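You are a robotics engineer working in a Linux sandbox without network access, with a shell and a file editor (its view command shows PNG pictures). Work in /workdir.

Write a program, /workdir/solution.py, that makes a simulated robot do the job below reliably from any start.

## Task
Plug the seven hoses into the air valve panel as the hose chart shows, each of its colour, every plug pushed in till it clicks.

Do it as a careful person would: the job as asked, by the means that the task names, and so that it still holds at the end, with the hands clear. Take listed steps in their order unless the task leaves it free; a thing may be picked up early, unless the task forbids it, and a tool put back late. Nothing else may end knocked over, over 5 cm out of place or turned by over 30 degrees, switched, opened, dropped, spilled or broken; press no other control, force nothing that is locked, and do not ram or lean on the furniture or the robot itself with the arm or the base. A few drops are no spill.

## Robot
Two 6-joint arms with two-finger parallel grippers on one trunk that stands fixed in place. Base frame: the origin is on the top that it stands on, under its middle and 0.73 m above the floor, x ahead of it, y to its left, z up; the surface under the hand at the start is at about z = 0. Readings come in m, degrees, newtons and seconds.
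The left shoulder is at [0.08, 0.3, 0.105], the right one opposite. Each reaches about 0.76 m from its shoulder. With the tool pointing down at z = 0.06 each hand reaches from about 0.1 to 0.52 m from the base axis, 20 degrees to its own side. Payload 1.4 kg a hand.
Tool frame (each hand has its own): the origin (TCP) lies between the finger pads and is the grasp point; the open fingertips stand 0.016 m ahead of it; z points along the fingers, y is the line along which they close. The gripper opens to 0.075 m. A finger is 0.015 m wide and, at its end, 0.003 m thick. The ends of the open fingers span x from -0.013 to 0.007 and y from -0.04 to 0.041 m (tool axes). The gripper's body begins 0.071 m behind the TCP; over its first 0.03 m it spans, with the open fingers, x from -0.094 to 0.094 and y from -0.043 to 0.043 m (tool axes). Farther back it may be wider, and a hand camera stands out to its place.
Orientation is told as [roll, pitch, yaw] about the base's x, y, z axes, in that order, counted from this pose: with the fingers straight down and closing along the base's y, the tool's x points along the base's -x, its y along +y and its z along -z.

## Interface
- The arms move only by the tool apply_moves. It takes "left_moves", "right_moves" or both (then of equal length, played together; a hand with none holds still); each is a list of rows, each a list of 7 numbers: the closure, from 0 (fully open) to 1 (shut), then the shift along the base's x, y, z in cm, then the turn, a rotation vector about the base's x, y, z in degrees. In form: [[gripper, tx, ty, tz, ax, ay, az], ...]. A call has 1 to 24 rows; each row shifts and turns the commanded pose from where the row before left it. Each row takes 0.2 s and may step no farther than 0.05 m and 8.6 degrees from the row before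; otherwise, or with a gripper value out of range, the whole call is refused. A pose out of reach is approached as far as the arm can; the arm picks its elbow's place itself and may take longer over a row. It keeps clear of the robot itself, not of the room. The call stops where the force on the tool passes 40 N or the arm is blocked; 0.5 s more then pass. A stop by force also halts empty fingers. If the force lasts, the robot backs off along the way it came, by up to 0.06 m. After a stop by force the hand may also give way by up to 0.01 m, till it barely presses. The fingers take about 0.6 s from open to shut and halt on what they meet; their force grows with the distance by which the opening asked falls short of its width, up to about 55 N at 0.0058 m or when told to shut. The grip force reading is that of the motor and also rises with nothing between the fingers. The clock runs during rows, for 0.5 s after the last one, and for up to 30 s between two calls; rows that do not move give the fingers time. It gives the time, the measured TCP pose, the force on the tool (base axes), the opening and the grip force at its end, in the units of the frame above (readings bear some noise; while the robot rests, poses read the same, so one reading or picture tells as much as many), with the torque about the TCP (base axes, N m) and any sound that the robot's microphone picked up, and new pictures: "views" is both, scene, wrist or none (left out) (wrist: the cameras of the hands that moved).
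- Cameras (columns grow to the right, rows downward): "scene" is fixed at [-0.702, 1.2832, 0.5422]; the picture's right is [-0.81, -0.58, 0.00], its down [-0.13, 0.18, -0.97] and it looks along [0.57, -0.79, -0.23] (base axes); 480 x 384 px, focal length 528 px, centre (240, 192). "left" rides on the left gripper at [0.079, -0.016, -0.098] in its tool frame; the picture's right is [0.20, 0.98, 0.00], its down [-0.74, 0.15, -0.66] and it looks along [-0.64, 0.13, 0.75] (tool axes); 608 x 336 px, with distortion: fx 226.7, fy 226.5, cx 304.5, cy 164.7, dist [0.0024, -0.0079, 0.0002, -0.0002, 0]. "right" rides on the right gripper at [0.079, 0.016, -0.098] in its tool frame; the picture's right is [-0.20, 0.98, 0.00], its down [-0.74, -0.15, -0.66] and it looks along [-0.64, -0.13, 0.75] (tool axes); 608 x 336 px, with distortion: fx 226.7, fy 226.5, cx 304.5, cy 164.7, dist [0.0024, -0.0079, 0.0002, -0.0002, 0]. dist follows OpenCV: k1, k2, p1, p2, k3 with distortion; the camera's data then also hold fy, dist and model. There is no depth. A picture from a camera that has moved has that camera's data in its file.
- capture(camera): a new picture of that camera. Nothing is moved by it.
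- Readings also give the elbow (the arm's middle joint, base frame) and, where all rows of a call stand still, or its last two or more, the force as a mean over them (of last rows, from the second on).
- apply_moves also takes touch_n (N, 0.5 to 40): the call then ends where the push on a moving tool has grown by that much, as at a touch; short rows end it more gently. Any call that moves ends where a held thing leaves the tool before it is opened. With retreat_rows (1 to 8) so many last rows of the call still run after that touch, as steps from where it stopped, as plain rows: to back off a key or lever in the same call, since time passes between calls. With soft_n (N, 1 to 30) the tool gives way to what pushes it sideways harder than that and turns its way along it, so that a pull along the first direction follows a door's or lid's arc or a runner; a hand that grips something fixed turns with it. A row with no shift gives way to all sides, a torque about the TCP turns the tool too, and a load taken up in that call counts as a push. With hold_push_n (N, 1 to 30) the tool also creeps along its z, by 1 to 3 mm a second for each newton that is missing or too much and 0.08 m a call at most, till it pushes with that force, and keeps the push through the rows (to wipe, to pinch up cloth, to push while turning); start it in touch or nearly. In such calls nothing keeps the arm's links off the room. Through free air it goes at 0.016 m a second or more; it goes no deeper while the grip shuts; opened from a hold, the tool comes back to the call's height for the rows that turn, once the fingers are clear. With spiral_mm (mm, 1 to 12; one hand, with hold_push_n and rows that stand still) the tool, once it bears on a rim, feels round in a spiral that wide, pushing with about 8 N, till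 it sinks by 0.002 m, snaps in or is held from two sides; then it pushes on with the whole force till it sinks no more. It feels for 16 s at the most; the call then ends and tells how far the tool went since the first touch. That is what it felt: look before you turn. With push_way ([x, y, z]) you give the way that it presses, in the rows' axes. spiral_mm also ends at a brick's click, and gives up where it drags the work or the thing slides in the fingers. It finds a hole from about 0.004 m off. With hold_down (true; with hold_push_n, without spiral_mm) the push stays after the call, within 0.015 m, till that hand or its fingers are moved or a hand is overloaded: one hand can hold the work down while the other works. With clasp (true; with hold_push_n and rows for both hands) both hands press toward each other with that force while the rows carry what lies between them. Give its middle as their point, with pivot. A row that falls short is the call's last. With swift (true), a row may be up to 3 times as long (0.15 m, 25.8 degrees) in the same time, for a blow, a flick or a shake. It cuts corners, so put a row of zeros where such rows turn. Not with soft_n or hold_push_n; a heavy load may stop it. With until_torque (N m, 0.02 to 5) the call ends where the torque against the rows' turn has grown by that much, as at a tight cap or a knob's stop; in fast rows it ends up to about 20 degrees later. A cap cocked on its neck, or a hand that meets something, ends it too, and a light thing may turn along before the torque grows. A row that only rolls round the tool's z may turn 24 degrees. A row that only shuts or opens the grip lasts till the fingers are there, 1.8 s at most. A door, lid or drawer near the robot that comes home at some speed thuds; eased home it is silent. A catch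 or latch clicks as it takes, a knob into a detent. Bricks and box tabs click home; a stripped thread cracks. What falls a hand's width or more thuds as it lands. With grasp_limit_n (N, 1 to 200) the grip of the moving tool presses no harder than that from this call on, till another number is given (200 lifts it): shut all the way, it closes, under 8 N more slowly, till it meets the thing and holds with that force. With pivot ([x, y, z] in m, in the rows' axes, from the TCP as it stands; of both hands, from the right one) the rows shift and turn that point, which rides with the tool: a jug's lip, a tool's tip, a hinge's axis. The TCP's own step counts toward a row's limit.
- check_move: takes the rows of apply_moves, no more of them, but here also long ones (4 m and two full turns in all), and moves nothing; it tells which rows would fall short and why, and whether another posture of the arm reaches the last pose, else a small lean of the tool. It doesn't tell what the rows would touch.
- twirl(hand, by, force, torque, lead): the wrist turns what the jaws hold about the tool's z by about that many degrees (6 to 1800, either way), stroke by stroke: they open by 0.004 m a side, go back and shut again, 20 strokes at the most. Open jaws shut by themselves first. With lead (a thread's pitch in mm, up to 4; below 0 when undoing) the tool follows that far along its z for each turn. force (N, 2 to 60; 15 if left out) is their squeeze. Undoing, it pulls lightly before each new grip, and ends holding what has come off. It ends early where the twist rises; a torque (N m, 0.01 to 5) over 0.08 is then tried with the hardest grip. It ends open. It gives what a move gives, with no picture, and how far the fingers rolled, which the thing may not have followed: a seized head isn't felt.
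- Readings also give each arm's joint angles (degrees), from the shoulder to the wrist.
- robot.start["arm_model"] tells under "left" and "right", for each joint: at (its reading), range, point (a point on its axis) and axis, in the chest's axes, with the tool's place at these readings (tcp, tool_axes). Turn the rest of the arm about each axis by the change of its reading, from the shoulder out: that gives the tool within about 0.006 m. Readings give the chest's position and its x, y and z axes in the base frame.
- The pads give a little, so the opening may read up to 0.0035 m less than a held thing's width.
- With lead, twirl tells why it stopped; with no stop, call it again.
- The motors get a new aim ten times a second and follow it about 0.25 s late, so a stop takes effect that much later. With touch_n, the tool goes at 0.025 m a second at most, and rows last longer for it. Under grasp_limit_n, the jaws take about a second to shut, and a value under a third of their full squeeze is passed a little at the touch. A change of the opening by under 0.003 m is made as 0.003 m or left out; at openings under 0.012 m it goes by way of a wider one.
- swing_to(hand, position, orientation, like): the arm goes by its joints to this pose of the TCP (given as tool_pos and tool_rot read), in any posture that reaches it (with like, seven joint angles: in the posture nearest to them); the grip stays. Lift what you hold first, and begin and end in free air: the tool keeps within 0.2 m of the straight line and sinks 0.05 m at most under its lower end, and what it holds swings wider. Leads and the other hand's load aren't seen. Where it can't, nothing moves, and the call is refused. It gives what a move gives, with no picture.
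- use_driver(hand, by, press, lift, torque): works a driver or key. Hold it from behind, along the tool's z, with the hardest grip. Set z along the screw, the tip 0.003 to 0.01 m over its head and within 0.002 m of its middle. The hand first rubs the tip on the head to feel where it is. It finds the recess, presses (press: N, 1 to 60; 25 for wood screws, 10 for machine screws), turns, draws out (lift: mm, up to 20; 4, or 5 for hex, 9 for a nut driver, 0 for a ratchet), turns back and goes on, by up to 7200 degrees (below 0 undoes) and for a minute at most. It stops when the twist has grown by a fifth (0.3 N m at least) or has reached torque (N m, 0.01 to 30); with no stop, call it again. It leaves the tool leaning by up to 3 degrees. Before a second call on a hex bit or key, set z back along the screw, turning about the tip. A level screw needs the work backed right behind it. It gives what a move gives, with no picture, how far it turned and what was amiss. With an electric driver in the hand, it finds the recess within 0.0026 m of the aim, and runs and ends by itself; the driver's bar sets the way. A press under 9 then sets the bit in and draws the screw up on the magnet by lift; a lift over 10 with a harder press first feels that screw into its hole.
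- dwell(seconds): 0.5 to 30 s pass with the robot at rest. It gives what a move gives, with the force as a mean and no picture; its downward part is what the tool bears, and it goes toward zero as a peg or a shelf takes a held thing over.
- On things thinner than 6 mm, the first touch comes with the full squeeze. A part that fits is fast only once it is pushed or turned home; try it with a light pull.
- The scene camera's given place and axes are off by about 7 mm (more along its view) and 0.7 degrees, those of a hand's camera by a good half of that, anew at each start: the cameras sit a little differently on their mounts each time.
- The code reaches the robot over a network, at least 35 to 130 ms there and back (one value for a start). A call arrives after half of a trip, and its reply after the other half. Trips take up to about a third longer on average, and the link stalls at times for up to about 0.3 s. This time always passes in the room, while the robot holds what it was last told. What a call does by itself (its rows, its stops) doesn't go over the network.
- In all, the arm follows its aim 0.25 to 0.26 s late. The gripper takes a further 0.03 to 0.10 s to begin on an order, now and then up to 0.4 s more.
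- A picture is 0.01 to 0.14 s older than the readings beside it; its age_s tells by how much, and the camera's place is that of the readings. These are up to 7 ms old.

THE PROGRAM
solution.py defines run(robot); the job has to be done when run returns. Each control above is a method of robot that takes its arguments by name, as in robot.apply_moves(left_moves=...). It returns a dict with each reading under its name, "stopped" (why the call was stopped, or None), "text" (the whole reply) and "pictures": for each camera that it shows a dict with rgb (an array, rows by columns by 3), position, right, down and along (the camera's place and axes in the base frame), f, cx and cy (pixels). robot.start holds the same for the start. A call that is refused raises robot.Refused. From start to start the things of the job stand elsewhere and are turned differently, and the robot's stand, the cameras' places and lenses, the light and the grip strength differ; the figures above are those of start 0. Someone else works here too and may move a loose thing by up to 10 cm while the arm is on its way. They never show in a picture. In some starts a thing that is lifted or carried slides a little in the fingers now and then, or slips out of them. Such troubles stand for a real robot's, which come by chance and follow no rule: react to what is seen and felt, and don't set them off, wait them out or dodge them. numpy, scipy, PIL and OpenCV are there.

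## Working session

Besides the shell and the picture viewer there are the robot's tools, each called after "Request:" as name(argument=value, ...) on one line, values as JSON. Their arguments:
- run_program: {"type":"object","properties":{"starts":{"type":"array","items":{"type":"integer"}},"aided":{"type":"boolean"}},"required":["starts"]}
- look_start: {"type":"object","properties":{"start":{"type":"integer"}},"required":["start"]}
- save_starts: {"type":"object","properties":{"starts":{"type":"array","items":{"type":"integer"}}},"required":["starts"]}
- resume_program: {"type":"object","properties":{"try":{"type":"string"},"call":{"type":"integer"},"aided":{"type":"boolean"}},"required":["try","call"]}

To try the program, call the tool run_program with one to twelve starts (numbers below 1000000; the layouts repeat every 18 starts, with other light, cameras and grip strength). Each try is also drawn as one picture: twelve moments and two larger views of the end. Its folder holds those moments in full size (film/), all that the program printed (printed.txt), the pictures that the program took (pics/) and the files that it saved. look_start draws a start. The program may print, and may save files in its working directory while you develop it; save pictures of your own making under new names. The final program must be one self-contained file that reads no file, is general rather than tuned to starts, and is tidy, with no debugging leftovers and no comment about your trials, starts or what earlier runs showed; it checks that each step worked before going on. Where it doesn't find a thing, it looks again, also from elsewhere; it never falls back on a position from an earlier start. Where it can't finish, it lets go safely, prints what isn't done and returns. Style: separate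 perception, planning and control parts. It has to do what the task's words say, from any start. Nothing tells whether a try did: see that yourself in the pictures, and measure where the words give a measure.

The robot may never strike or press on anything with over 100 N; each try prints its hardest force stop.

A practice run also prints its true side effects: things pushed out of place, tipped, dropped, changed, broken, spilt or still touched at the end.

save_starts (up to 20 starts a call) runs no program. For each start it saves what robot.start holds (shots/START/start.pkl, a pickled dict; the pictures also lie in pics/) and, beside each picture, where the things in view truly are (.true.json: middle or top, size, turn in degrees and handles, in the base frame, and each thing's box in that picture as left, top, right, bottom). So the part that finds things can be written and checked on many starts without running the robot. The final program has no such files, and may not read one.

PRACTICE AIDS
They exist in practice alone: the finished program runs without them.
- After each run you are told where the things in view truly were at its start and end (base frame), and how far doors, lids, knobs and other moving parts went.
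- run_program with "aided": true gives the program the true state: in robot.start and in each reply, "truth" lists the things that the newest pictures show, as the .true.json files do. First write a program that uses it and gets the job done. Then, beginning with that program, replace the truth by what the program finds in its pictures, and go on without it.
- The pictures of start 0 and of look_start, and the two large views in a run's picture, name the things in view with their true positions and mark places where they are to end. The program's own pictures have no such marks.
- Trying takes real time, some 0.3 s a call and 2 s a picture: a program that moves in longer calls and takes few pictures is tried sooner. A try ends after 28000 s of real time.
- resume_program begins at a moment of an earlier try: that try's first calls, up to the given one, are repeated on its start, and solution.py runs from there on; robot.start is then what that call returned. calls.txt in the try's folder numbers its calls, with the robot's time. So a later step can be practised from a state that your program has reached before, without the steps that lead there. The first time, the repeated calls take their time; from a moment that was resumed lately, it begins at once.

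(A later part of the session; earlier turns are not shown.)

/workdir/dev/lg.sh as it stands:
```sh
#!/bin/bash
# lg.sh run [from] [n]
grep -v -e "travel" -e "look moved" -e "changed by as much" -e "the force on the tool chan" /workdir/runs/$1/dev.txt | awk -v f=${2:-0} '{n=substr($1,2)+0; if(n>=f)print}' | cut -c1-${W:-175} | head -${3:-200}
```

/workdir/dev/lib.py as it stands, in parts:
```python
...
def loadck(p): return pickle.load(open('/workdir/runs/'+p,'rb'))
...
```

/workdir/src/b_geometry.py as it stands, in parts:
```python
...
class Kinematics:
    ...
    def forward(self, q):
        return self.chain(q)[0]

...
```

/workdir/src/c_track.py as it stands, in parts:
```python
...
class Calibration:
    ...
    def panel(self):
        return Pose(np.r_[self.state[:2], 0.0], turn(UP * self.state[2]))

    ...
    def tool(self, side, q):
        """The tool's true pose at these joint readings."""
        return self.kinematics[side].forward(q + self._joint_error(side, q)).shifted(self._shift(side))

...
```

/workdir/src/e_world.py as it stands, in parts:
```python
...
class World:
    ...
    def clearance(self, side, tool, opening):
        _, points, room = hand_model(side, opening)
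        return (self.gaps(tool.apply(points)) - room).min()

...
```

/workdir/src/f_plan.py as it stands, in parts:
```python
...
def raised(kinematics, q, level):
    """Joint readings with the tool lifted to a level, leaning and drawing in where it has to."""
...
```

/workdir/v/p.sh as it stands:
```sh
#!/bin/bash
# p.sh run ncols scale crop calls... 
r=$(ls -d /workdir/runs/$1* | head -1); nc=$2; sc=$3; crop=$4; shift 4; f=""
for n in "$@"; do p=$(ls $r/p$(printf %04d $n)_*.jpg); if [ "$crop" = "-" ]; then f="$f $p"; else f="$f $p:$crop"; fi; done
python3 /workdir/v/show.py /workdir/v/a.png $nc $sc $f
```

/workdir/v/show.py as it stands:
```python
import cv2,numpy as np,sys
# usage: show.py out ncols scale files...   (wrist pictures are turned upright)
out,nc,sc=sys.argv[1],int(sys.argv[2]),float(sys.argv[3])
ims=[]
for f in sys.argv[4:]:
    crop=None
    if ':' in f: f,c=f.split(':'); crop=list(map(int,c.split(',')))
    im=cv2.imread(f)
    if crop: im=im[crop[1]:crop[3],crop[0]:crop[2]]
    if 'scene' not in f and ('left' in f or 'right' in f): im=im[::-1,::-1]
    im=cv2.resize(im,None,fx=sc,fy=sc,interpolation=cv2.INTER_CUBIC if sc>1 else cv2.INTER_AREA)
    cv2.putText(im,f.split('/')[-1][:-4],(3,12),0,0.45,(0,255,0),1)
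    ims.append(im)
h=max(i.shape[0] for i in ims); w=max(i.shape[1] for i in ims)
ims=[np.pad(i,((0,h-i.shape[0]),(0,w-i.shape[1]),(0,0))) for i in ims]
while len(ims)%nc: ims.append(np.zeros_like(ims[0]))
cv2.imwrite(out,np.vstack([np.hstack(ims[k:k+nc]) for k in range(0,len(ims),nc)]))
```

```bash
cd /workdir && W=200 dev/lg.sh 030_start2 0 70; echo; W=200 dev/lg.sh 030_start16 0 80
```

```text
[6] find_panel -> 2 views [368.8  20.1  -2.3] (19.9s)
[12] survey -> [4, 4, 6] dot True (26.6s)
[12] plug_in ==== ('red', [12, 14], None, 0.0) sim 25 real 48 pics 5
[12]  take left red [427. 272.   6.] ax[-1.6 -9.9 -0. ] sc 0.98 | p[-10.3   0.   12.4] phi 170 along -11.0 | tool [429. 284.  17.] h -99 lean 10
[14]   find_again -> True red [423. 272.   6.] ax[-1.3 -9.9  0. ] sc 0.98 drop 0.0 err [ -5.   -2.  -41.3]  (2.2s)
[17]   find_again -> True red [423. 272.   7.] ax[-1.2 -9.9  0.1] sc 0.98 drop -0.1 err [ 2.6 -0.4 -0.3]  
[19]  take -> p[-10.3   0.   12.7] phi 170 along -11.0 w 11.8 (23.9s)
[19]  stand_up [ 80. 144.] sense 1 slope 25 end 80
[21]   measure_held -> p[-8.3  0.  12.4] phi 170 along -9.0 w 11.8  
[27]   measure_held -> p[ 2.5  0.8 19.2] phi 77 along -8.9 w 11.8  
[27]  insert 12 [392.   1.  71.] h -105 lean 13 land [227.  -0.  10.]
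[30]   measure_held -> p[ 2.4  0.8 19.7] phi 78 along -9.4 w 11.8  
[33]   dip after 2 nudges from [ 4.7 -2.4  4.8] to [ 3.8 -1.9 -2.1] tilt [-2.5  0.1] F [-1.2  1.   4.7]
[34]   see_pressed -> flex [1.  1.5 0. ] rot [ 0.1 -0.1  0.2] F [-1.2  1.   4.7] (2.0s)
[34]   measure_held -> p[ 4.   0.5 17.4] phi 79 along -7.4 w 11.8  
[40]   dip after 3 nudges from [ 0.2 -0.5  4.3] to [-0.7 -0.1 -1.8] tilt [-3.6 -0.9] F [-0.4  1.8  1.1]
[41]   dip after 0 nudges from [-0.7 -0.1 -1.8] to [-0.1  0.4 -4.9] tilt [-3.7 -0.6] F [-2.5  2.8  4.4]
[42]    > heard: snap
[42]   press -> (0.014, 20) tip [ -2.1   1.1 -17.4] tilt [-0.4  1. ] F [ 1.   1.  23.5] w 11.8 (7.5s)
[43]   press -> (0.013, 0) tip [  0.1   0.2 -13.3] tilt [0.2 0.3] F [1.1 0.1 3.8] w 11.8 (2.7s)
[45]  insert -> True (78.4s)
[45] plug_in ==== ('red', [14], 12, 0.0) sim 75 real 202 pics 12
[50]   find_plugs -> 2 views: red [229.  -8.  27.] ax[-5.6 -4.4 -7. ] sc 0.77; red [239.  -9.  14.] ax[-7.3 -4.8 -4.8] sc 0.67; red [244.  -1.  30.] ax[ 9.2  3.1 -2.5] sc 0.59 
[52]   find_plugs -> 3 views: red [239.  -9.  12.] ax[-7.1 -4.8 -5.1] sc 0.72; red [235.  -6.  17.] ax[-6.9 -4.9 -5.3] sc 0.66 
[52]  scan -> red [239.  -9.  12.] ax[-7.1 -4.8 -5.1] sc 0.72 (27.2s)
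[52]  take left red [239.  -9.  12.] ax[-7.1 -4.8 -5.1] sc 0.72 | p[-9.8  0.  14.3] phi 160 along -11.0 | tool [244.  -4.  28.] h -150 lean 13
[54]   find_again -> True red [234.  -7.  12.] ax[-7.6 -4.8 -4.4] sc 0.72 drop 0.0 err [  6.5   0.8 -43.5]  (1.8s)
[57]   find_again -> True red [234.  -8.  13.] ax[-7.3 -4.8 -4.8] sc 0.72 drop 0.0 err [-1.8 -1.2  1.4]  
[59]  take -> p[-11.1   0.   12.9] phi 158 along -11.6 w 12.6 (21.2s)
[59]  stand_up [-105.   60.] sense 1 slope 40 end 70
[62]   measure_held -> p[-7.8  0.  16. ] phi 135 along -9.8 w 12.6  
[62]  stand_up [-105.   12.] sense 1 slope 55 end 70
[64]   measure_held -> p[-7.8  0.  16. ] phi 135 along -9.8 w 12.6  
[67]    STOP stopped in row 23 (left hand): the held thing left the tool; the comma
[67]    TROUBLE run the left arm was held up
[67] put_back 
[69] plug_in ==== ('red', [14], 12, 0.4) sim 125 real 329 pics 19
[74]   find_plugs -> 2 views:  
[76]   find_plugs -> 3 views: red [251.  58.  15.] ax[-2.3 -9.7  0.1] sc 0.91 
[76]  scan -> red [251.  58.  15.] ax[-2.3 -9.7  0.1] sc 0.91 (21.6s)
[76]  TROUBLE plug_in no red plug can be reached
[76] plug_in ==== ('red', [14], 12, 0.8) sim 138 real 351 pics 22
[80]   find_plugs -> 2 views: red [250.  59.  15.] ax[-2.2 -9.8 -0.3] sc 0.89; red [245.  53.  21.] ax[-4.9 -7.6  4.2] sc 0.56 
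[83]   find_plugs -> 3 views: red [251.  62.  15.] ax[-2.1 -9.8  0. ] sc 0.74 
[83]  scan -> red [251.  62.  15.] ax[-2.1 -9.8  0. ] sc 0.74 (26.8s)
[83]  TROUBLE plug_in no red plug can be reached
[83] plug_in ==== ('red', [14], 12, 1.2000000000000002) sim 154 real 378 pics 25
[87]   find_plugs -> 2 views: red [249.  59.  16.] ax[-2.4 -9.7 -0.1] sc 0.83 
[89]   find_plugs -> 3 views: red [249.  59.  16.] ax[-2.3 -9.7 -0.1] sc 0.88 
[89]  scan -> red [249.  59.  16.] ax[-2.3 -9.7 -0.1] sc 0.88 (18.8s)
[89]  TROUBLE plug_in no red plug can be reached
[89] plug_in ==== ('red', [14], 12, 1.6) sim 166 real 397 pics 28
[93]   find_plugs -> 2 views: red [250.  59.  14.] ax[-2.2 -9.8 -0.3] sc 0.90; red [248.  60.  18.] ax[-4.2 -8.5  3.2] sc 0.61 
[93]  scan -> red [250.  59.  14.] ax[-2.2 -9.8 -0.3] sc 0.90 (11.0s)
[93]  TROUBLE plug_in no red plug can be reached
[93] stopped by harness
[93] END sim 172 real 408 pics 30

[6] find_panel -> 2 views [307.  267.5  36.3] (21.8s)
[13] survey -> [4, 4, 6] dot True (27.8s)
[13] plug_in ==== ('red', [12, 14], None, 0.0) sim 29 real 51 pics 5
[13]  take left red [401. 542.   6.] ax[-1.7 -9.9 -0. ] sc 0.97 | p[11.5  0.  10.5] phi 0 along -11.0 | tool [403. 553.  17.] h 80 lean 1
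[15]   find_again -> True red [403. 543.   7.] ax[-1.6 -9.9 -0.1] sc 0.97 drop 0.0 err [  2.6  -4.4 -46. ]  (1.6s)
[18]   find_again -> True red [402. 541.   6.] ax[-1.4 -9.9  0. ] sc 0.97 drop 2.8 err [-2.2  2.8 -1.7]  
[22]   find_again -> True red [402. 541.   7.] ax[-1.4 -9.9  0. ] sc 0.97 drop 2.7 err [-2.8  2.4 -1.6]  
[24]  take -> p[8.8 0.  9.6] phi -0 along -8.3 w 11.9 (31.0s)
[24]  stand_up [ 94. 144.] sense -1 slope 25 end 80
[26]   measure_held -> p[7.8 0.  9.6] phi -0 along -7.3 w 11.9  
[32]   measure_held -> p[ 2.4 -0.1 15.7] phi 69 along -5.5 w 11.9  
[32]  insert 12 [337. 244.  67.] h 58 lean 21 land [179. 205.  10.]
[32] put_back 
[36] plug_in ==== ('red', [12, 14], None, 0.4) sim 68 real 160 pics 10
[38]  survey -> [4, 4, 6] dot True (5.3s)
[38]  take left red [375. 555.   6.] ax[  0.7 -10.   -0.1] sc 0.99 | p[11.5  0.  10.5] phi 0 along -11.0 | tool [373. 566.  17.] h 94 lean 2
[40]   find_again -> True red [373. 555.   6.] ax[  0.8 -10.   -0.1] sc 0.99 drop 0.0 err [ -0.9  -2.9 -49.8]  
[43]   find_again -> True red [373. 552.   6.] ax[  0.8 -10.   -0.1] sc 0.99 drop 2.6 err [ 0.5 -2.2 -1.7]  
[45]  take -> p[13.2 -0.   9.7] phi 0 along -12.7 w 11.7 (21.0s)
[45]  stand_up [ 80. 144.] sense -1 slope 25 end 80
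[47]   measure_held -> p[11.2  0.   9.7] phi 0 along -10.7 w 11.7  
[53]   measure_held -> p[ 3.5  0.6 20.1] phi 73 along -10.0 w 11.7  
[53]  insert 12 [338. 244.  72.] h 56 lean 17 land [179. 204.  10.]
[53] put_back 
[57] plug_in ==== ('red', [12, 14], None, 0.8) sim 101 real 258 pics 15
[59]  survey -> [4, 4, 6] dot True (4.3s)
[59]  take left red [373. 564.   6.] ax[  0.8 -10.   -0.1] sc 0.97 | p[11.5  0.  10.5] phi 0 along -11.0 | tool [372. 576.  17.] h 94 lean 1
[61]   find_again -> True red [372. 565.   7.] ax[  0.8 -10.   -0.1] sc 0.97 drop 0.0 err [  0.   -1.7 -47.7]  (1.7s)
[64]   find_again -> True red [372. 562.   7.] ax[  0.8 -10.   -0.1] sc 0.97 drop 2.4 err [ 0.9 -3.4 -1.2]  
[68]   find_again -> True red [372. 563.   7.] ax[  0.8 -10.   -0.2] sc 0.97 drop 1.9 err [ 0.2  2.  -0.9]  (1.6s)
[70]  take -> p[ 9.6 -0.   9.6] phi -0 along -9.1 w 11.9 (28.6s)
[70]  stand_up [  20. -162.] sense -1 slope 25 end 80
[73]   measure_held -> p[6.6 0.  9.6] phi -0 along -6.1 w 11.9  
[79]   measure_held -> p[ 2.6 -0.5 15.7] phi 67 along -5.6 w 11.8  
[79]  insert 12 [338. 250.  67.] h -77 lean 23 land [179. 204.  10.]
[79] put_back 
[84] plug_in ==== ('red', [12, 14], None, 1.2000000000000002) sim 151 real 410 pics 21
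[86]  survey -> [4, 4, 6] dot True (4.2s)
[86]  take left red [418. 571.   6.] ax[ 4.  -9.2 -0. ] sc 0.98 | p[-10.3   0.   12.4] phi 170 along -11.0 | tool [413. 582.  17.] h -67 lean 10
[88]   find_again -> True red [417. 569.   6.] ax[ 4.  -9.2 -0. ] sc 0.98 drop 0.0 err [  0.6  -0.2 -49.1]  (1.6s)
[91]   find_again -> True red [417. 570.   6.] ax[ 4.1 -9.1  0. ] sc 0.98 drop 1.7 err [ 3.4  2.7 -1.3]  
[93]  take -> p[-9.9  0.  11.4] phi 170 along -10.4 w 11.9 (23.3s)
[93]  stand_up [-105.  -36.] sense 1 slope 25 end 80
[95]   measure_held -> p[-7.9  0.  11. ] phi 170 along -8.4 w 11.9  
[101]   measure_held -> p[ 2.3  0.4 18.6] phi 78 along -8.3 w 11.8  
[101]  insert 12 [337. 245.  70.] h 27 lean 12 land [180. 204.  10.]
[104]   measure_held -> p[ 2.1  0.3 18.5] phi 79 along -8.1 w 11.8  
[108]   dip after 3 nudges from [-1.5  3.1  5.5] to [-3.1  3.3 -1.6] tilt [-1.7  0.2] F [-4.1  1.4  3.5]
[109]   see_pressed -> flex [0.3 1.1 0.7] rot [-0.2 -0.1  0.2] F [-4.1  1.4  3.5] 
[109]   measure_held -> p[ 2.7  0.1 17.6] phi 79 along -7.3 w 11.8  
[115]   dip after 3 nudges from [ 1.  -0.5  3.1] to [-0.9 -0.4 -3.3] tilt [-2.3  0.4] F [-1.9  0.6  2.2]
[116]    > heard: snap
[116]   press -> (0.014, 20) tip [ -3.2   0.9 -17.5] tilt [-0.9  0.2] F [-0.9 -0.3 22.1] w 11.8 (8.1s)
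[117]   press -> (0.013, 0) tip [ -0.6   0.1 -13.4] tilt [-0.3 -0. ] F [-1.5  0.4 -1.7] w 11.8 (4.8s)
[119]  insert -> True (81.8s)
[119] plug_in ==== ('red', [14], 12, 1.2000000000000002) sim 206 real 577 pics 29
[121] plug_in ==== ('red', [14], 12, 1.6) sim 209 real 582 pics 30
[123] stopped by harness
[123] END sim 210 real 585 pics 31
```

```bash
cd /workdir && W=200 dev/lg.sh 030_start0 0 100; echo; W=200 dev/lg.sh 030_start5 20 80
```

```text
[6] find_panel -> 2 views [366.6 -84.3 -70.6] (20.7s)
[10] survey -> [4, 7, 7] dot True (17.7s)
[10] plug_in ==== ('red', [12, 14], None, 0.0) sim 21 real 39 pics 4
[11]  take left red [428. 199.   6.] ax[ 3.1 -9.5 -0. ] sc 0.95 | p[-9.8  0.  14.3] phi 160 along -11.0 | tool [424. 213.  17.] h -72 lean 20
[13]   find_again -> True red [448. 189.   7.] ax[ 2.5 -9.7 -0. ] sc 0.95 drop 0.0 err [ 16.2  -3.5 -44.4] | truth d[-2.  4.  0.] tilt 90 (est 90) 
[16]   find_again -> True red [446. 191.   6.] ax[ 2.6 -9.7  0. ] sc 0.95 drop 1.5 err [-0.9  2.2 -1.5] | truth d[-0.  2.  1.] tilt 90 (est 90) 
[18]  take -> p[-7.8  0.  13.5] phi 160 along -8.8 w 12.0 (22.3s)
[18]  stand_up [ 20. 162.] sense 1 slope 25 end 60
[20]   measure_held -> p[-6.8  0.  13.1] phi 160 along -7.8 w 12.0 | truth d[ 0. -1. -2.] tilt 65 (est 65) 
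[26]    UNCLEAR p[ 4.8 -0.3 18.1] phi 61 along -8.8
[26]   measure_held -> p[ 4.4 -0.  17.3] phi 60 along -7.8 w 11.8 | truth d[-20.   0. -46.] tilt 61 (est 5) 
[26]  insert 12 [390. -98.  69.] h -105 lean 30 land [ 224. -103.   10.]
[29]    UNCLEAR p[ 1.4 -1.9 15.6] phi 84 along -5.2
[29]   measure_held -> p[ 4.4 -0.  17.3] phi 60 along -7.8 w 11.8  
[31]   dip after 1 nudges from [ 6.4 -1.5  5.5] to [  3.5   0.2 -17.8] tilt [-3.3  1.2] F [-4.6  2.6 -1. ]
[33]    UNCLEAR p[ 1.3 -1.8 16.4] phi 83 along -5.9
[33]   measure_held -> p[ 4.4 -0.  17.3] phi 60 along -7.8 w 11.8  
[35]   dip after 1 nudges from [-4.   0.8  8.1] to [-8.1  3.5 -6.2] tilt [-6.6  1.2] F [-0.1  0.  -0.4]
[37]    UNCLEAR p[ 1.2 -1.3 15.9] phi 83 along -5.4
[37]   measure_held -> p[ 4.4 -0.  17.3] phi 60 along -7.8 w 11.8  
[40]   dip after 2 nudges from [-1.8 -5.5  6.2] to [-3.6 -4.2 -3.1] tilt [-4.4 -0.7] F [-0.9  0.2  0.5]
[41]   see_pressed -> flex [0.5 0.5 0.2] rot [ 0.  -0.   0.2] F [-0.9  0.2  0.5] (1.8s)
[41]    UNCLEAR p[ 1.9 -1.2 17.1] phi 76 along -6.7
[41]   measure_held -> p[ 7.1 -0.7 12.2] phi 60 along -4.8 w 11.8  
[51]   dip after 7 nudges from [-2.7  2.  -4.2] to [-1.4  1.3 -4.5] tilt [-3.5 -0.7] F [-0.7  0.7  0.4]
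[52]   press -> (0.014, 20) tip [ -9.    9.5 -25.8] tilt [-1.2  2.7] F [ 1.8 -1.5 16.5] w 11.8 (5.7s)
[53]   press -> (0.015, 27) tip [ -9.6  13.2 -28.9] tilt [-1.5  3.3] F [-0.4 -0.5 22.2] w 11.8 (2.2s)
[54]   press -> (0.008, 3) tip [ -3.8   4.2 -15.5] tilt [-0.7  1.7] F [-1.1  1.9 -1.3] w 11.8 (4.1s)
[55]    UNCLEAR p[ 6.8 -3.9  8.3] phi 84 along 1.4
[55]   measure_held -> p[ 7.1 -0.7 12.2] phi 60 along -4.8 w 11.8  
[56]   press -> (0.015, 27) tip [ -7.   10.5 -28.1] tilt [-0.7  3.3] F [-3.8  1.8 21.6] w 11.8 (15.1s)
[57]   press -> (0.013, 0) tip [ -2.4   1.6 -16.7] tilt [0.1 0.8] F [-2.6  2.3 -1.7] w 11.8 (4.0s)
[58]   TROUBLE insert the plug did not click in socket 12
[58] put_back 
[62] plug_in ==== ('red', [12, 14], None, 0.4) sim 102 real 282 pics 14
[64]  survey -> [6, 7, 7] dot True (8.1s)
[66]  take right red [271. 140.   7.] ax[-9.7  2.5 -0. ] sc 0.97 | p[-10.3   0.   12.4] phi 170 along -11.0 | tool [283. 136.  17.] h 166 lean 12
[69]   find_again -> True red [271. 146.   7.] ax[-9.9  1.1  0.1] sc 0.97 drop 0.0 err [  1.9   8.5 -46.8] | truth d[ 2. -3.  1.] tilt 86 (est 90) (2.4s)
[72]   find_again -> True red [272. 144.   7.] ax[-9.9  1.4  0.1] sc 0.97 drop 2.3 err [ 0.5 -2.1 -4.1] | truth d[ 0. -2.  1.] tilt 86 (est 90) (1.8s)
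[74]  take -> p[-9.1  0.  13.8] phi 170 along -10.1 w 12.0 (30.2s)
[74]  stand_up [ -50. -162.] sense 1 slope 25 end 80
[76]   measure_held -> p[-8.2  0.  13.6] phi 170 along -9.1 w 12.0  
[82]   measure_held -> p[ 1.5 -0.4 18.5] phi 83 along -8.1 w 11.8  
[82]  insert 12 [ 390. -104.   70.] h 90 lean 7 land [ 224. -103.   10.]
[85]   measure_held -> p[ 1.5 -0.3 18.5] phi 83 along -8.0 w 11.8 | truth d[-2. -0.  2.] tilt 1 (est 1) 
[88]   dip after 2 nudges from [-4.9  1.1  4.7] to [-5.8  0.7 -2.5] tilt [-2.  -1.4] F [-2.  -1.8  4.6]
[89]   see_pressed -> flex [ 1.1 -1.4  0.6] rot [-0.  -0.2 -0.3] F [-2.  -1.8  4.6] (1.6s)
[89]   measure_held -> p[ 2.9 -0.2 16.4] phi 84 along -6.1 w 11.8 | truth d[-1.  1.  0.] tilt 2 (est 2) 
[97]   dip after 5 nudges from [ 0.3 -0.1  3. ] to [-0.8 -0.1 -2.4] tilt [-1.9 -0.6] F [-0.6 -0.3  1.8]
[98]   dip after 0 nudges from [-0.8 -0.1 -2.4] to [-0.6 -0.4 -5.2] tilt [-2.2 -0.8] F [-2.3 -1.8  4.2]
[99]    > heard: snap
[99]   press -> (0.014, 20) tip [ -4.   -1.  -19.1] tilt [-1.1 -1. ] F [ 0.3 -0.2 26.5] w 11.8 (7.5s)
[100]   press -> (0.013, 0) tip [ -0.7  -1.  -14.5] tilt [-0.3 -0.8] F [ 0.2 -0.1  5.4] w 11.8 (4.5s)
[102]  insert -> True (90.3s)
[102] plug_in ==== ('red', [14], 12, 0.4) sim 171 real 482 pics 22
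[106]   find_plugs -> 2 views:  
[108]   find_plugs -> 3 views: red [ 341. -170.   42.] ax[-5.7 -8.1 -1.1] sc 0.93; red [ 339. -174.   50.] ax[-5.2 -8.1  2.6] sc 0.61; red [431. -34.  18.] ax[ 2.6  6.4 -7.3] sc 0.67 
[108]  scan -> red [ 341. -170.   42.] ax[-5.7 -8.1 -1.1] sc 0.93| truth d[-2.  2. -1.] tilt 80 (est 83) (23.8s)
[108]  take right red [ 341. -170.   42.] ax[-5.7 -8.1 -1.1] sc 0.93 | p[11.3  0.  12.4] phi 10 along -11.0 | tool [ 348. -160.   54.] h 55 lean 4
[110]   find_again -> True red [ 340. -169.   42.] ax[-5.8 -8.1 -1. ] sc 0.93 drop 0.0 err [ -3.1   0.9 -37.8] | truth d[-2.  2. -1.] tilt 80 (est 84) 
[114]   find_again -> True red [ 340. -170.   42.] ax[-5.9 -8.  -1.4] sc 0.93 drop 0.0 err [-1.6 -1.2  2.7] | truth d[-1.  2. -1.] tilt 80 (est 82) (1.9s)
[116]  take -> p[14.7  0.  10. ] phi 12 along -13.9 w 11.8 (29.0s)
[116]  stand_up [  20. -162.] sense -1 slope 40 end 80
[118]   measure_held -> p[11.8  0.   9.4] phi 12 along -10.9 w 11.8 | truth d[  5. 169.  -6.] tilt 1 (est 50) 
[124]   measure_held -> p[ 6.6 -0.6 18. ] phi 51 along -9.7 w 11.8  
[124]  insert 14 [457. -81.  70.] h -44 lean 39 land None
[126]   measure_held -> p[ 7.1 -0.3 17.2] phi 45 along -9.4 w 11.8 | truth d[-2.  1.  1.] tilt 1 (est 6) 
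[128]   dip after 1 nudges from [5.3 3.9 9.7] to [ 4.2  3.2 -2.1] tilt [-4.1  3.5] F [-4.1 -2.6  3. ]
[129]   see_pressed -> flex [-0.4  0.6  1. ] rot [0.2 0.1 0.3] F [-4.1 -2.6  3. ] (1.5s)
[129]   measure_held -> p[ 6.4 -0.3 16.5] phi 45 along -8.4 w 11.8 | truth d[-3.  2.  1.] tilt 1 (est 5) 
[136]   dip after 4 nudges from [ 0.1 -0.1  3.6] to [-0.4  0.3  0.9] tilt [-5.   2.5] F [-1.2 -1.3 -0.4]
[137]   dip after 0 nudges from [-0.4  0.3  0.9] to [-1.   0.  -3.4] tilt [-5.6  2. ] F [-3.2 -2.8  3. ]
[138]   press -> (0.014, 20) tip [ -5.5   0.7 -19.1] tilt [-1.2 -1.4] F [-0.6  0.4 26.6] w 11.8 (7.5s)
[139]    STOP stopped in row 3 (right hand): the arm was blocked; the commanded pose
[139]   press -> (0.015, 27) tip [-2.3  1.7 -9.9] tilt [ 0.  -0.9] F [-0.6  2.1  6.9] w 11.8 (6.4s)
[140]   press -> (0.008, 3) tip [-1.   0.5 -8.5] tilt [ 0.3 -0.4] F [0.9 3.5 8.8] w 11.8 (3.3s)
[141]   measure_held -> p[ 6.4 -0.3 16.5] phi 45 along -8.4 w 11.8 | truth d[-2.  2.  0.] tilt 7 (est 1) 
[142]   press -> (0.015, 27) tip [ -6.1  -0.7 -20.5] tilt [-1.9 -1.8] F [-2.  -0.1 28.6] w 11.8 (14.0s)
[143]   press -> (0.013, 0) tip [ 0.5 -0.2 -7.8] tilt [ 0.1 -1.2] F [0.8 3.8 6.4] w 11.8 (4.9s)
[144]   TROUBLE insert the plug did not click in socket 14
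[144] put_back 
[148] plug_in ==== ('red', [14], 12, 0.8) sim 251 real 715 pics 33
[152]   find_plugs -> 2 views:  
[154]   find_plugs -> 3 views: red [ 346. -193.   43.] ax[-5.8  8.1 -1. ] sc 0.97; red [ 346. -193.   43.] ax[-5.9  8.  -0.8] sc 0.83 
[154]  scan -> red [ 346. -193.   43.] ax[-5.8  8.1 -1. ] sc 0.97| truth d[-0. -0. -1.] tilt 85 (est 84) (21.0s)
[154]  take right red [ 346. -193.   43.] ax[-5.8  8.1 -1. ] sc 0.97 | p[-9.8  0.  14.3] phi 160 along -11.0 | tool [ 353. -205.   54.] h 127 lean 15
[156]   find_again -> True red [ 347. -194.   43.] ax[-5.8  8.1 -0.9] sc 0.97 drop 0.0 err [ -1.6  -1.7 -50.1] | truth d[-1.  0. -1.] tilt 85 (est 85) (1.6s)
[159]   find_again -> True red [ 349. -199.   42.] ax[-5.8  8.  -1.2] sc 0.97 drop 4.2 err [ 2.9 -3.4 -3.6] | truth d[-3.  5. -0.] tilt 85 (est 83) (2.0s)
[163]   find_again -> True red [ 348. -198.   42.] ax[-5.9  8.  -1. ] sc 0.97 drop 4.1 err [ 0.   0.8 -3.4] | truth d[-3.  4.  1.] tilt 85 (est 84) (1.5s)
[164]   TROUBLE take the fingers did not close on the plug's body
[166] plug_in ==== ('red', [14], 12, 1.2000000000000002) sim 282 real 768 pics 39
[170]   find_plugs -> 2 views: red [ 388. -105.   57.] ax[ 2.9  2.7 -9.2] sc 0.86; red [ 383. -109.   70.] ax[ 6.5  6.9 -3.2] sc 0.59 
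[170]  scan -> red [ 388. -105.   57.] ax[ 2.9  2.7 -9.2] sc 0.86| truth d[-0.  2. -5.] tilt 1 (est 23) (12.6s)
[170]  take right red [ 388. -105.   57.] ax[ 2.9  2.7 -9.2] sc 0.86 | p[-0.4  0.  15.4] phi 100 along -5.0 | tool [ 382. -107.   71.] h 144 lean 27
[172]   find_again -> True red [ 390. -106.   56.] ax[  0.1  -1.  -10. ] sc 0.86 drop 0.0 err [ 19.4  12.1 -40.3] | truth d[-1.  4. -4.] tilt 1 (est 5) 
[174]   find_again -> True red [ 392. -104.   56.] ax[  0.2  -0.5 -10. ] sc 0.86 drop 0.0 err [ 1.7  1.1 -2.5] | truth d[-3.  2. -4.] tilt 1 (est 3) 
[176]   > heard: pop
[176]  take -> p[-1.  -0.  18.8] phi 101 along -8.4 w 11.8 (20.2s)
[176]  insert 14 [460. -84.  70.] h 135 lean 11 land None
[178]   measure_held -> p[-1.9 -0.5 19. ] phi 106 along -8.8 w 11.8 | truth d[-3.  1. -3.] tilt 2 (est 5) 

[39] survey -> [2, 4, 6] dot False (152.9s)
[39] plug_in ==== ('red', [12, 14], None, 0.0) sim 98 real 174 pics 16
[39]  take left red [409. 370.   7.] ax[ 3.5 -9.4  0. ] sc 0.99 | p[-10.3   0.   12.4] phi 170 along -11.0 | tool [405. 381.  17.] h -69 lean 10
[42]   find_again -> True red [409. 368.   6.] ax[ 3.6 -9.3 -0. ] sc 0.99 drop 0.0 err [ -1.3  -2.8 -48. ] | truth d[-0.  2. -0.] tilt 90 (est 90) 
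[45]   find_again -> True red [408. 369.   6.] ax[ 3.6 -9.3  0. ] sc 0.99 drop 1.2 err [-0.8  1.1 -1.2] | truth d[ 0.  1. -0.] tilt 90 (est 90) (1.5s)
[47]  take -> p[-9.6  0.  12. ] phi 170 along -10.2 w 11.9 (29.0s)
[47]  stand_up [ 80. 144.] sense 1 slope 25 end 80
[49]   measure_held -> p[-7.6  0.  11.6] phi 170 along -8.2 w 11.9 | truth d[ 0.  0. -2.] tilt 65 (est 65) 
[55]   measure_held -> p[ 2.5  0.4 20.3] phi 79 along -10.0 w 11.8 | truth d[-0.  2.  2.] tilt 1 (est 2) 
[55]  insert 12 [390.  99.  72.] h -110 lean 11 land [225.  97.  10.]
[58]    UNCLEAR p[ 3.1  0.5 20.4] phi 76 along -10.2
[58]   measure_held -> p[ 2.5  0.4 20.3] phi 79 along -10.0 w 11.8 | truth d[-1.  2.  2.] tilt 1 (est 1) 
[61]   dip after 2 nudges from [ 5.7 -1.6  6.7] to [ 4.  -1.3 -3.1] tilt [-1.8  1.6] F [-2.   1.4  2.6]
[62]   see_pressed -> flex [0.6 0.8 0.9] rot [ 0.2 -0.2  0. ] F [-2.   1.4  2.6] (1.6s)
[62]    UNCLEAR p[ 2.1 -0.2 18.8] phi 67 along -8.3
[62]   measure_held -> p[ 3.9  0.1 17.8] phi 79 along -7.8 w 11.8 | truth d[-1.  1.  0.] tilt 2 (est 2) 
[67]   dip after 2 nudges from [ 0.1 -0.6  2.7] to [-0.8 -0.2 -0.6] tilt [-3.1  1.3] F [-1.4  0.2 -0.2]
[70]   dip after 1 nudges from [ 1.3 -0.1  3.6] to [ 0.3 -0.4  0.6] tilt [-2.7  1.1] F [-1.3  1.4  0.4]
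[71]   dip after 0 nudges from [ 0.3 -0.4  0.6] to [-0.2  1.  -5.2] tilt [-3.4  1.8] F [-4.   1.9  3.4]
[72]    > heard: snap
[72]   press -> (0.014, 20) tip [ -4.2   0.  -20.2] tilt [-1.5  0.4] F [-0.8 -0.5 24.3] w 11.8 (8.0s)
[73]   press -> (0.013, 0) tip [ -0.7  -0.2 -14.7] tilt [-0.7  0.2] F [-1.7  0.1  4.3] w 11.8 (3.0s)
[75]  insert -> True (80.3s)
[75] plug_in ==== ('red', [14], 12, 0.0) sim 156 real 331 pics 23
[79]   find_plugs -> 2 views:  
[82]   find_plugs -> 3 views: red [289. 196.  22.] ax[-8.8  2.3 -4. ] sc 0.96; red [304. 192.  36.] ax[ 6.9 -3.7  6.3] sc 0.55 
[82]  scan -> red [289. 196.  22.] ax[-8.8  2.3 -4. ] sc 0.96| truth d[102. -98.  29.] tilt 0 (est 66) (25.6s)
[82]  take left red [289. 196.  22.] ax[-8.8  2.3 -4. ] sc 0.96 | p[10.8  0.  14.3] phi 20 along -11.0 | tool [301. 198.  35.] h -30 lean 32
[84]   find_again -> True red [288. 196.  23.] ax[-9.   2.8 -3.3] sc 0.96 drop 0.0 err [-11.7 -15.1 -43.7] | truth d[ 0.  1. -2.] tilt 66 (est 70) (1.8s)
[87]   find_again -> True red [288. 196.  24.] ax[-9.1  2.9 -3. ] sc 0.96 drop -0.4 err [ -1.4  -3.3 -11.3] | truth d[ 1.  1. -3.] tilt 66 (est 72) 
[91]   find_again -> True red [288. 197.  23.] ax[-9.1  2.9 -3. ] sc 0.96 drop 0.3 err [ -1.   -2.9 -11.6] | truth d[ 1.  0. -2.] tilt 66 (est 73) 
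[94]   TROUBLE take the fingers did not get down to the plug
[96] plug_in ==== ('red', [14], 12, 0.4) sim 192 real 393 pics 29
[101]   find_plugs -> 2 views:  
[103]   find_plugs -> 3 views: red [288. 196.  22.] ax[-8.8  2.3 -4.1] sc 0.88; red [288. 195.  22.] ax[-8.8  2.3 -4.1] sc 0.78; red [287. 195.  25.] ax[-9.8  1.9 -0.3] sc 0.60 
[106]   find_plugs -> 4 views: red [288. 195.  22.] ax[-8.9  2.2 -4. ] sc 0.88; red [288. 195.  22.] ax[-8.9  2.3 -4. ] sc 0.76 
[106]  scan -> red [288. 195.  22.] ax[-8.9  2.2 -4. ] sc 0.88| truth d[103. -98.  28.] tilt 0 (est 66) (38.7s)
[106]  take left red [288. 195.  22.] ax[-8.9  2.2 -4. ] sc 0.88 | p[11.3  0.  12.4] phi 10 along -11.0 | tool [298. 198.  36.] h -26 lean 30
[108]   find_again -> True red [287. 196.  23.] ax[-8.8  2.3 -4.2] sc 0.88 drop 0.0 err [  2.  -14.7 -41.6] | truth d[ 1.  1. -2.] tilt 66 (est 65) 
[111]   find_again -> True red [286. 196.  24.] ax[-8.9  2.4 -3.9] sc 0.88 drop -0.1 err [-2.5 -1.  -8.7] | truth d[ 2.  1. -2.] tilt 66 (est 67) 
[115]   find_again -> True red [288. 195.  24.] ax[-8.6  1.9 -4.7] sc 0.88 drop -2.8 err [-3.3 -0.  -5.2] | truth d[ 0.  3. -3.] tilt 66 (est 62) 
[118]   TROUBLE take the fingers did not get down to the plug
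[120] plug_in ==== ('red', [14], 12, 0.8) sim 237 real 464 pics 36
[124]   find_plugs -> 2 views:  
[127]   find_plugs -> 3 views: red [288. 195.  22.] ax[-8.9  2.3 -3.9] sc 0.89; red [288. 195.  22.] ax[-8.9  2.5 -3.7] sc 0.76 
[129]   find_plugs -> 4 views: red [289. 195.  23.] ax[-8.8  2.5 -4. ] sc 0.83; red [289. 195.  22.] ax[-8.8  2.5 -4. ] sc 0.68 
[129]  scan -> red [289. 195.  23.] ax[-8.8  2.5 -4. ] sc 0.83| truth d[ 0.  2. -1.] tilt 66 (est 66) (33.7s)
[129]  take left red [289. 195.  23.] ax[-8.8  2.5 -4. ] sc 0.83 | p[11.3  0.  12.4] phi 10 along -11.0 | tool [298. 198.  36.] h -29 lean 33
[131]   find_again -> True red [287. 196.  23.] ax[-8.2  1.5 -5.5] sc 0.83 drop 0.0 err [ -3.9   0.9 -43. ] | truth d[ 1.  2. -1.] tilt 66 (est 57) 
[134]   find_again -> True red [288. 194.  22.] ax[-8.9  2.1 -4.1] sc 0.83 drop -1.1 err [ 2.6 -0.8 -9.3] | truth d[ 0.  3. -1.] tilt 66 (est 66) 
[138]   find_again -> True red [288. 195.  22.] ax[-8.7  2.  -4.5] sc 0.83 drop -1.0 err [-1.3  2.2 -6.3] | truth d[ 0.  3. -1.] tilt 66 (est 63) 
[138]   TROUBLE take the fingers did not get down to the plug
[140] plug_in ==== ('red', [14], 12, 1.2000000000000002) sim 273 real 525 pics 43
[145]   find_plugs -> 2 views:  
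[147]   find_plugs -> 3 views:  
[150]   find_plugs -> 4 views:  
[153]   find_plugs -> 5 views: red [285. 192.  21.] ax[-9.3  0.4 -3.6] sc 0.91; red [285. 193.  21.] ax[-9.1  0.1 -4.3] sc 0.91; red [293. 194.  30.] ax[-0.8 -3.4 -9.4] sc 0.59 (1.8s)
[153]  scan -> red [285. 192.  21.] ax[-9.3  0.4 -3.6] sc 0.91| truth d[ 2.  3. -0.] tilt 67 (est 69) (55.6s)
[153]  TROUBLE plug_in no red plug can be reached
[153] plug_in ==== ('red', [14], 12, 1.6) sim 308 real 581 pics 48
[158]   find_plugs -> 2 views:  
[160]   find_plugs -> 3 views:  
[162]   find_plugs -> 4 views: red [285. 192.  22.] ax[-9.2  0.2 -4. ] sc 0.92; red [285. 192.  22.] ax[-9.1  0.2 -4.1] sc 0.82; red [283. 193.  30.] ax[-10.   -0.    0.5] sc 0.68 (1.6s)
[162]  scan -> red [285. 192.  22.] ax[-9.2  0.2 -4. ] sc 0.92| truth d[ 2.  2. -2.] tilt 67 (est 67) (37.4s)
[162]  take left red [285. 192.  22.] ax[-9.2  0.2 -4. ] sc 0.92 | p[10.  0. 16.] phi 30 along -11.0 | tool [297. 197.  35.] h -14 lean 28
[164]   find_again -> True red [284. 193.  23.] ax[-9.   0.1 -4.3] sc 0.92 drop 0.0 err [ -3.3  -0.1 -43.4] | truth d[ 3.  2. -3.] tilt 67 (est 64) 
[167]   find_again -> True red [284. 193.  24.] ax[-8.5 -0.4 -5.2] sc 0.92 drop -1.4 err [-0.8  2.2 -2. ] | truth d[ 3.  2. -4.] tilt 67 (est 59) 
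[168]   TROUBLE take the fingers did not close on the plug's body
[170] stopped by harness
[170] END sim 344 real 637 pics 54
```

```bash
cd /workdir && ls runs/030_start2/*.jpg | xargs -n1 basename | tr '\n' ' '; v/p.sh 030_start2 3 1 - 48 50 52 54 57 62 64 76 93
```

```text
p0002_left.jpg p0005_right.jpg p0008_left.jpg p0010_left.jpg p0012_left.jpg p0014_left.jpg p0017_left.jpg p0021_left.jpg p0027_left.jpg p0030_left.jpg p0034_left.jpg p0037_left.jpg p0048_left.jpg p0050_left.jpg p0052_left.jpg p0054_left.jpg p0057_left.jpg p0062_left.jpg p0064_left.jpg p0071_left.jpg p0074_right.jpg p0076_right.jpg p0078_right.jpg p0080_right.jpg p0083_right.jpg p0085_right.jpg p0087_right.jpg p0089_right.jpg p0091_right.jpg p0093_right.jpg 
```

View /workdir/v/a.png

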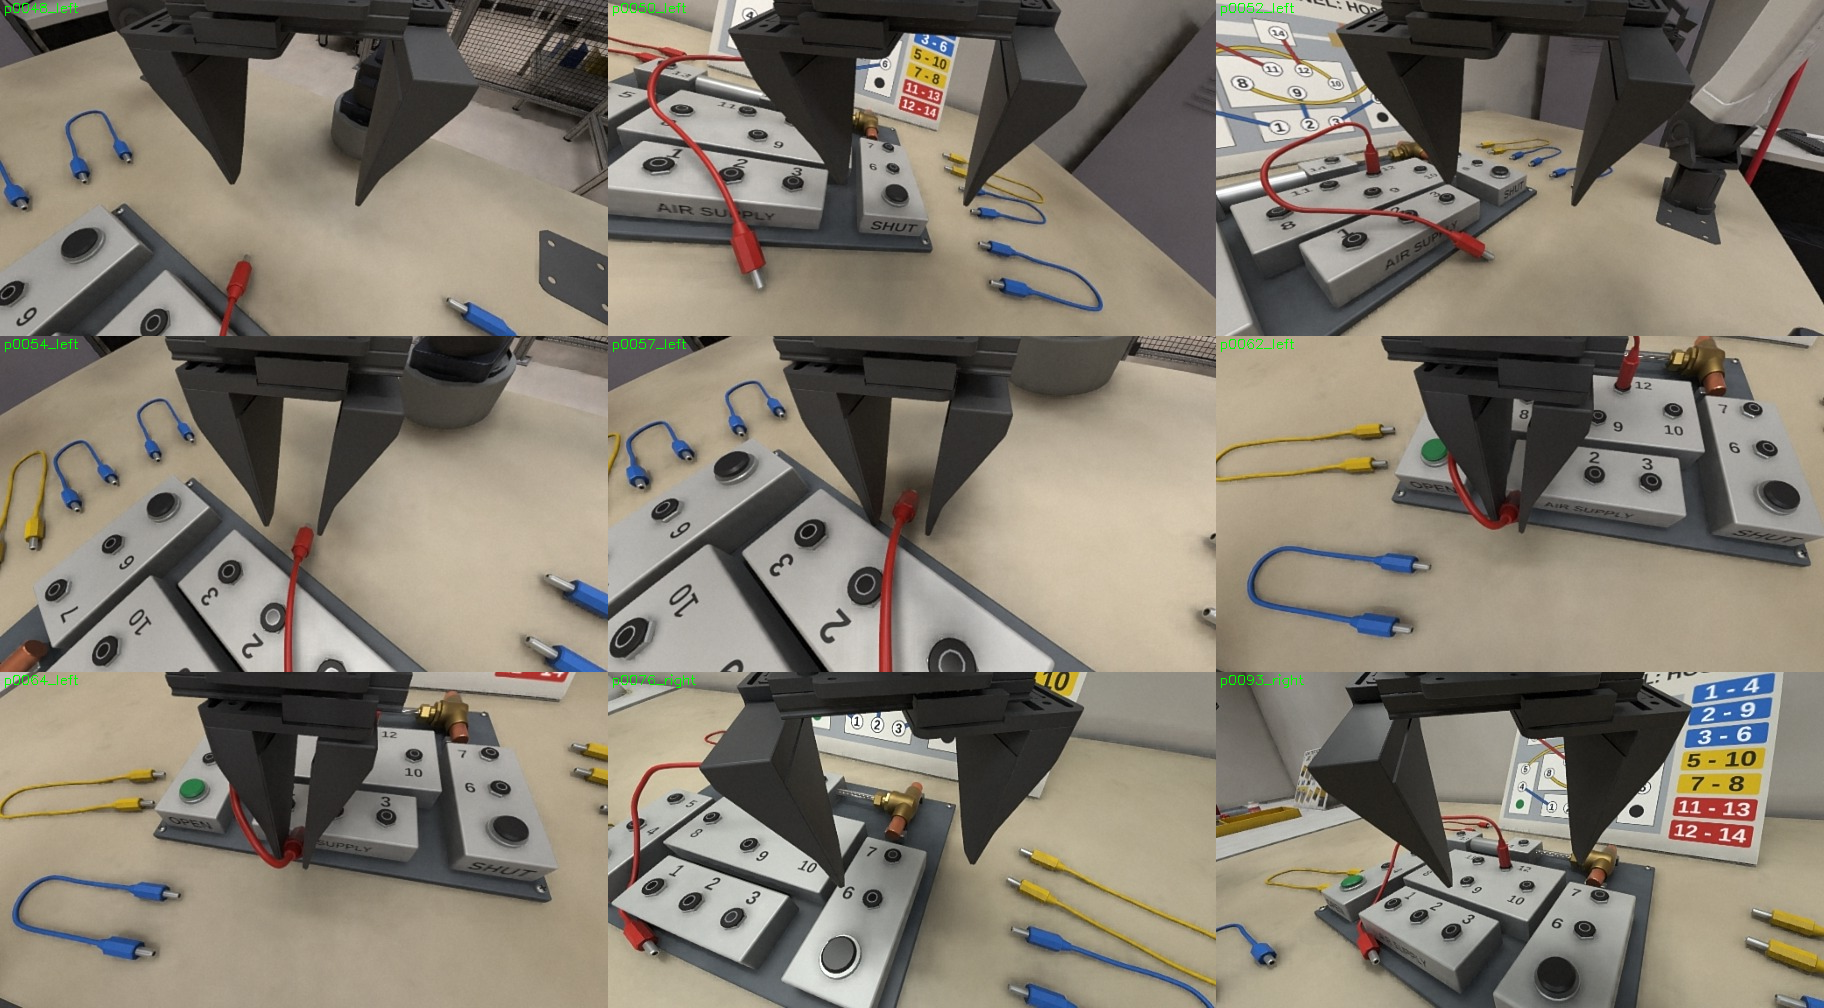

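```bash
cd /workdir && grep -n "travel" runs/030_start16/dev.txt | cut -c1-150 | tail -12; cat > /tmp/t.py <<'EOF'
exec(open('dev/lib.py').read())
job=loadck('030_start16/ck_121.pkl'); h=job.hands['left']; k=h.arm.kinematics
print(k.low,k.high,h.arm.q,h.arm.tool.p,job.world.clearance('left',h.arm.tool,0.075),job.world.clearance('left',h.arm.tool,0.025))
for l in (0.1,0.13,0.17,0.21,0.26):
    q=raised(k,h.arm.q,l); print(l,q,k.forward(q).p)
print(job.world.dot, job.calibration.panel.p)
EOF
python3 /tmp/t.py; sed -n 200,335p src/c_track.py
```

```text
58:[72]   travel -> left [338.  69.  63.] h -89 lean 25 F [0.1 0.3 0.5] (33.0s)
64:[79]    TROUBLE travel no free way for the left hand
66:[81]  travel -> left [371. 574.  57.] h 95 lean 2 F [ 0.4 -0.2 -0.2] (28.7s)
69:[85]   travel -> left [381. 485. 110.] h 75 lean 0 F [3.  1.6 0.9] (2.1s)
72:[87]   travel -> left [413. 582.  62.] h -67 lean 10 F [-2.4 -2.9 -0.6] (8.0s)
78:[94]   travel -> left [171. 229.  64.] h 1 lean 15 F [1.1 0.5 1.2] (17.0s)
84:[102]   travel -> left [139. 194. 104.] h -15 lean 12 F [ 0.  -0.1  1.4] (12.2s)
85:[103]   travel -> left [335. 250.  98.] h 27 lean 12 F [-3.7  0.  -2.1] (8.6s)
98:[120]   travel -> left [172. 200. 110.] h 3 lean 0 F [ 1.  -0.1  0.9] (3.3s)
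99:[121]    TROUBLE travel no free way for the left hand
101:[122]   travel -> left [172. 200. 110.] h 3 lean 0 F [0.2 1.5 1.1] (1.9s)
102:[123]    TROUBLE travel no free way for the left hand
[-148.  -88.    2.  -88.    2. -118.] [173. 118. 175.  88. 178. 118.] [ 32.34 -22.17 125.18  73.91  90.54  36.49] [0.18 0.2  0.11] 0.04523653795307528 0.04523653795307528
0.1 [ 32.34 -22.17 125.18  73.91  90.54  36.49] [0.17 0.2  0.11]
0.13 [ 32.34 -21.95 120.7   78.17  90.54  36.49] [0.17 0.2  0.13]
0.17 [ 32.34 -20.51 110.6   86.83  90.54  36.49] [0.17 0.2  0.17]
0.21 [ 32.34 -32.49 107.83  84.38  90.54  36.49] [0.17 0.2  0.21]
0.26 [ 32.34 -41.47 103.02  80.99  90.54  36.49] [0.17 0.2  0.26]
[0.22 0.12 0.05] [0.31 0.27 0.  ]

    Its state: the panel's x, y and yaw, and for each arm the joints' offsets, their sag under
    gravity, the camera's place on its mount, a shift of the whole arm, and a rest that fades as
    the arm moves on.
    """

    SPREADS = np.r_[[0.03] * 6, [0.002] * 6, [0.003] * 3, [0.006] * 3, [0.003] * 3, [0.0004] * 3, [0.0025] * 6]
    OFFSET, SAG, MOUNT = slice(0, 6), slice(6, 12), slice(12, 18)
    SHIFT, DRIFT, SLACK = slice(18, 21), slice(21, 24), slice(24, 30)

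    def __init__(self, kinematics, mounts):
        self.kinematics, self.mounts = kinematics, mounts
        self.state = np.zeros(3 + 2 * len(self.SPREADS))
        self.covariance = np.diag(np.r_[np.zeros(3), self.SPREADS, self.SPREADS] ** 2)
        self.last_q = {}
        for side, arm in kinematics.items():
            # In the middle of its reach an arm reads its position well, whatever its joints' offsets.
            middle = Pose(arm.base * [1, 1, 0] + [0.33, 0, 0.11], np.diag([-1.0, 1.0, -1.0]))
            _, at, axes = arm.chain(arm.inverse(middle))
            mix = np.eye(len(self.state))
            mix[self._span(side), self._span(side)][self.SHIFT, self.OFFSET] = -np.cross(axes, middle.p - at).T
            self.covariance = mix @ self.covariance @ mix.T

    def _span(self, side):
        first = 3 + SIDES.index(side) * len(self.SPREADS)
        return slice(first, first + len(self.SPREADS))

    @property
    def panel(self):
        return Pose(np.r_[self.state[:2], 0.0], turn(UP * self.state[2]))

    def mount(self, side):
        return self.mounts[side].moved(self.state[self._span(side)][self.MOUNT])

    def _joint_error(self, side, q):
        x = self.state[self._span(side)]
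        return np.degrees(x[self.OFFSET] + x[self.SLACK] + x[self.SAG] * self.kinematics[side].gravity_torques(q))

    def _shift(self, side):
        x = self.state[self._span(side)]
        return x[self.SHIFT] + x[self.DRIFT]

    def tool(self, side, q):
        """The tool's true pose at these joint readings."""
        return self.kinematics[side].forward(q + self._joint_error(side, q)).shifted(self._shift(side))

    def joints(self, side, tool):
        """The joint readings at which the tool truly has this pose, or None."""
        q = self.kinematics[side].inverse(tool.shifted(-self._shift(side)))
        return None if q is None else q - self._joint_error(side, q - self._joint_error(side, q))

    def margin(self, side, tool):
        """Degrees that the joints keep from their limits at this pose; quick and rough."""
        q = self.kinematics[side].inverse(tool.shifted(-self._shift(side)))
        offsets = np.degrees(self.state[self._span(side)][self.OFFSET])
        return -90.0 if q is None else self.kinematics[side].margin(q - offsets)

    def camera(self, side, q):
        return self.tool(side, q) @ self.mount(side)

    def arm_moved(self, side, q):
        travel = np.abs(q - self.last_q.get(side, q)).max()
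        self.last_q[side] = q
        rest = np.arange(self.DRIFT.start, self.SLACK.stop)
        index, keep = self._span(side).start + rest, math.exp(-travel / 30)
        self.state[index] *= keep
        self.covariance[index] *= keep
        self.covariance[:, index] *= keep
        self.covariance[index, index] += (1 - keep ** 2) * self.SPREADS[rest] ** 2

    def strained(self, side):
        """A copy that allows for this arm being bent by a push."""
        other = copy.copy(self)
        other.state, other.covariance = self.state.copy(), self.covariance.copy()
        slack = self._span(side).start + np.arange(self.SLACK.start, self.SLACK.stop)
        other.covariance[slack, slack] += 0.008 ** 2
        return other

    def place_panel(self, place):
        """Starts the panel's estimate anew."""
        self.state[:3] = place
        self.covariance[:3], self.covariance[:, :3] = 0, 0
        self.covariance[:3, :3] = np.diag([0.025, 0.025, 0.05]) ** 2

    def _update(self, jacobian, twist, information, floor):
        """Takes in a fitted twist; the fit had this filter's own spread as its prior."""
        spread = jacobian @ self.covariance @ jacobian.T
        evidence = (information + np.linalg.inv(spread)) @ twist
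        soften = np.linalg.inv(np.eye(6) + information @ np.diag(np.repeat(floor, 3) ** 2))
        information, evidence = soften @ information, soften @ evidence
        gain = self.covariance @ jacobian.T @ np.linalg.inv(np.eye(6) + information @ spread)
        self.state += gain @ evidence
        self.covariance -= gain @ information @ jacobian @ self.covariance
        self.covariance = (self.covariance + self.covariance.T) / 2

    def see_fingers(self, side, view, opening):
        """Learns the camera's place on its mount from the open fingers."""
        jacobian = np.zeros((6, len(self.state)))
        jacobian[:, self._span(side)][:, self.MOUNT] = np.eye(6)
        spread = jacobian @ self.covariance @ jacobian.T
        outline, mount = finger_outline(side, opening), self.mount(side)
        image = 250 * np.log(view.grey + 150)
        starts = [np.zeros(6)] + [s * np.sqrt(np.diag(spread)) * (np.arange(6) == k)
                                  for k in range(3) for s in (-1.5, 1.5)]
        fits = []
        for start in starts:
            twist, _, matched = fit_camera(view.at(mount.moved(start)), image, lambda _: outline, spread,
                                           (12, 8, 5, 3, 2), 6.0, 0)
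            fits.append((matched.mean(), start + twist))
            if matched.mean() > 0.85:
                break
        share, twist = max(fits, key=lambda fit: fit[0])
        if share < 0.6:
            return False
        _, information, _ = fit_camera(view.at(mount.moved(twist)), image, lambda _: outline, spread, (2,), 6.0, 0)
        self._update(jacobian, twist, information, (1e-4, 1e-3))
        return True

    def see_panel(self, side, q, view, filled):
        """Learns from the panel's edges in a hand camera's picture; returns how many matched."""
        panel, tool, camera = self.panel, self.tool(side, q), self.camera(side, q)
        _, at, axes = self.kinematics[side].chain(q)
        by_joint = np.vstack([np.cross(axes, camera.p - at).T, axes.T])
        jacobian = np.zeros((6, len(self.state)))
        jacobian[:2, :2] = -np.eye(2)
        jacobian[:, 2] = -np.r_[np.cross(UP, camera.p - panel.p), UP]
        jacobian[:, self._span(side)] = np.hstack([
            by_joint, by_joint * self.kinematics[side].gravity_torques(q), np.kron(np.eye(2), tool.R),
            np.eye(6)[:, :3], np.eye(6)[:, :3], by_joint])
        jacobian = np.kron(np.eye(2), panel.R.T) @ jacobian
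        spread = jacobian @ self.covariance @ jacobian.T
        twist, information, matched = track_panel(view.at(panel.inverse() @ camera), spread, filled)
        if matched.sum() < 45 or matched.mean() < 0.45:
            return 0
        self._update(jacobian, twist, information, (1e-4, 4e-4))
        return int(matched.sum())
```

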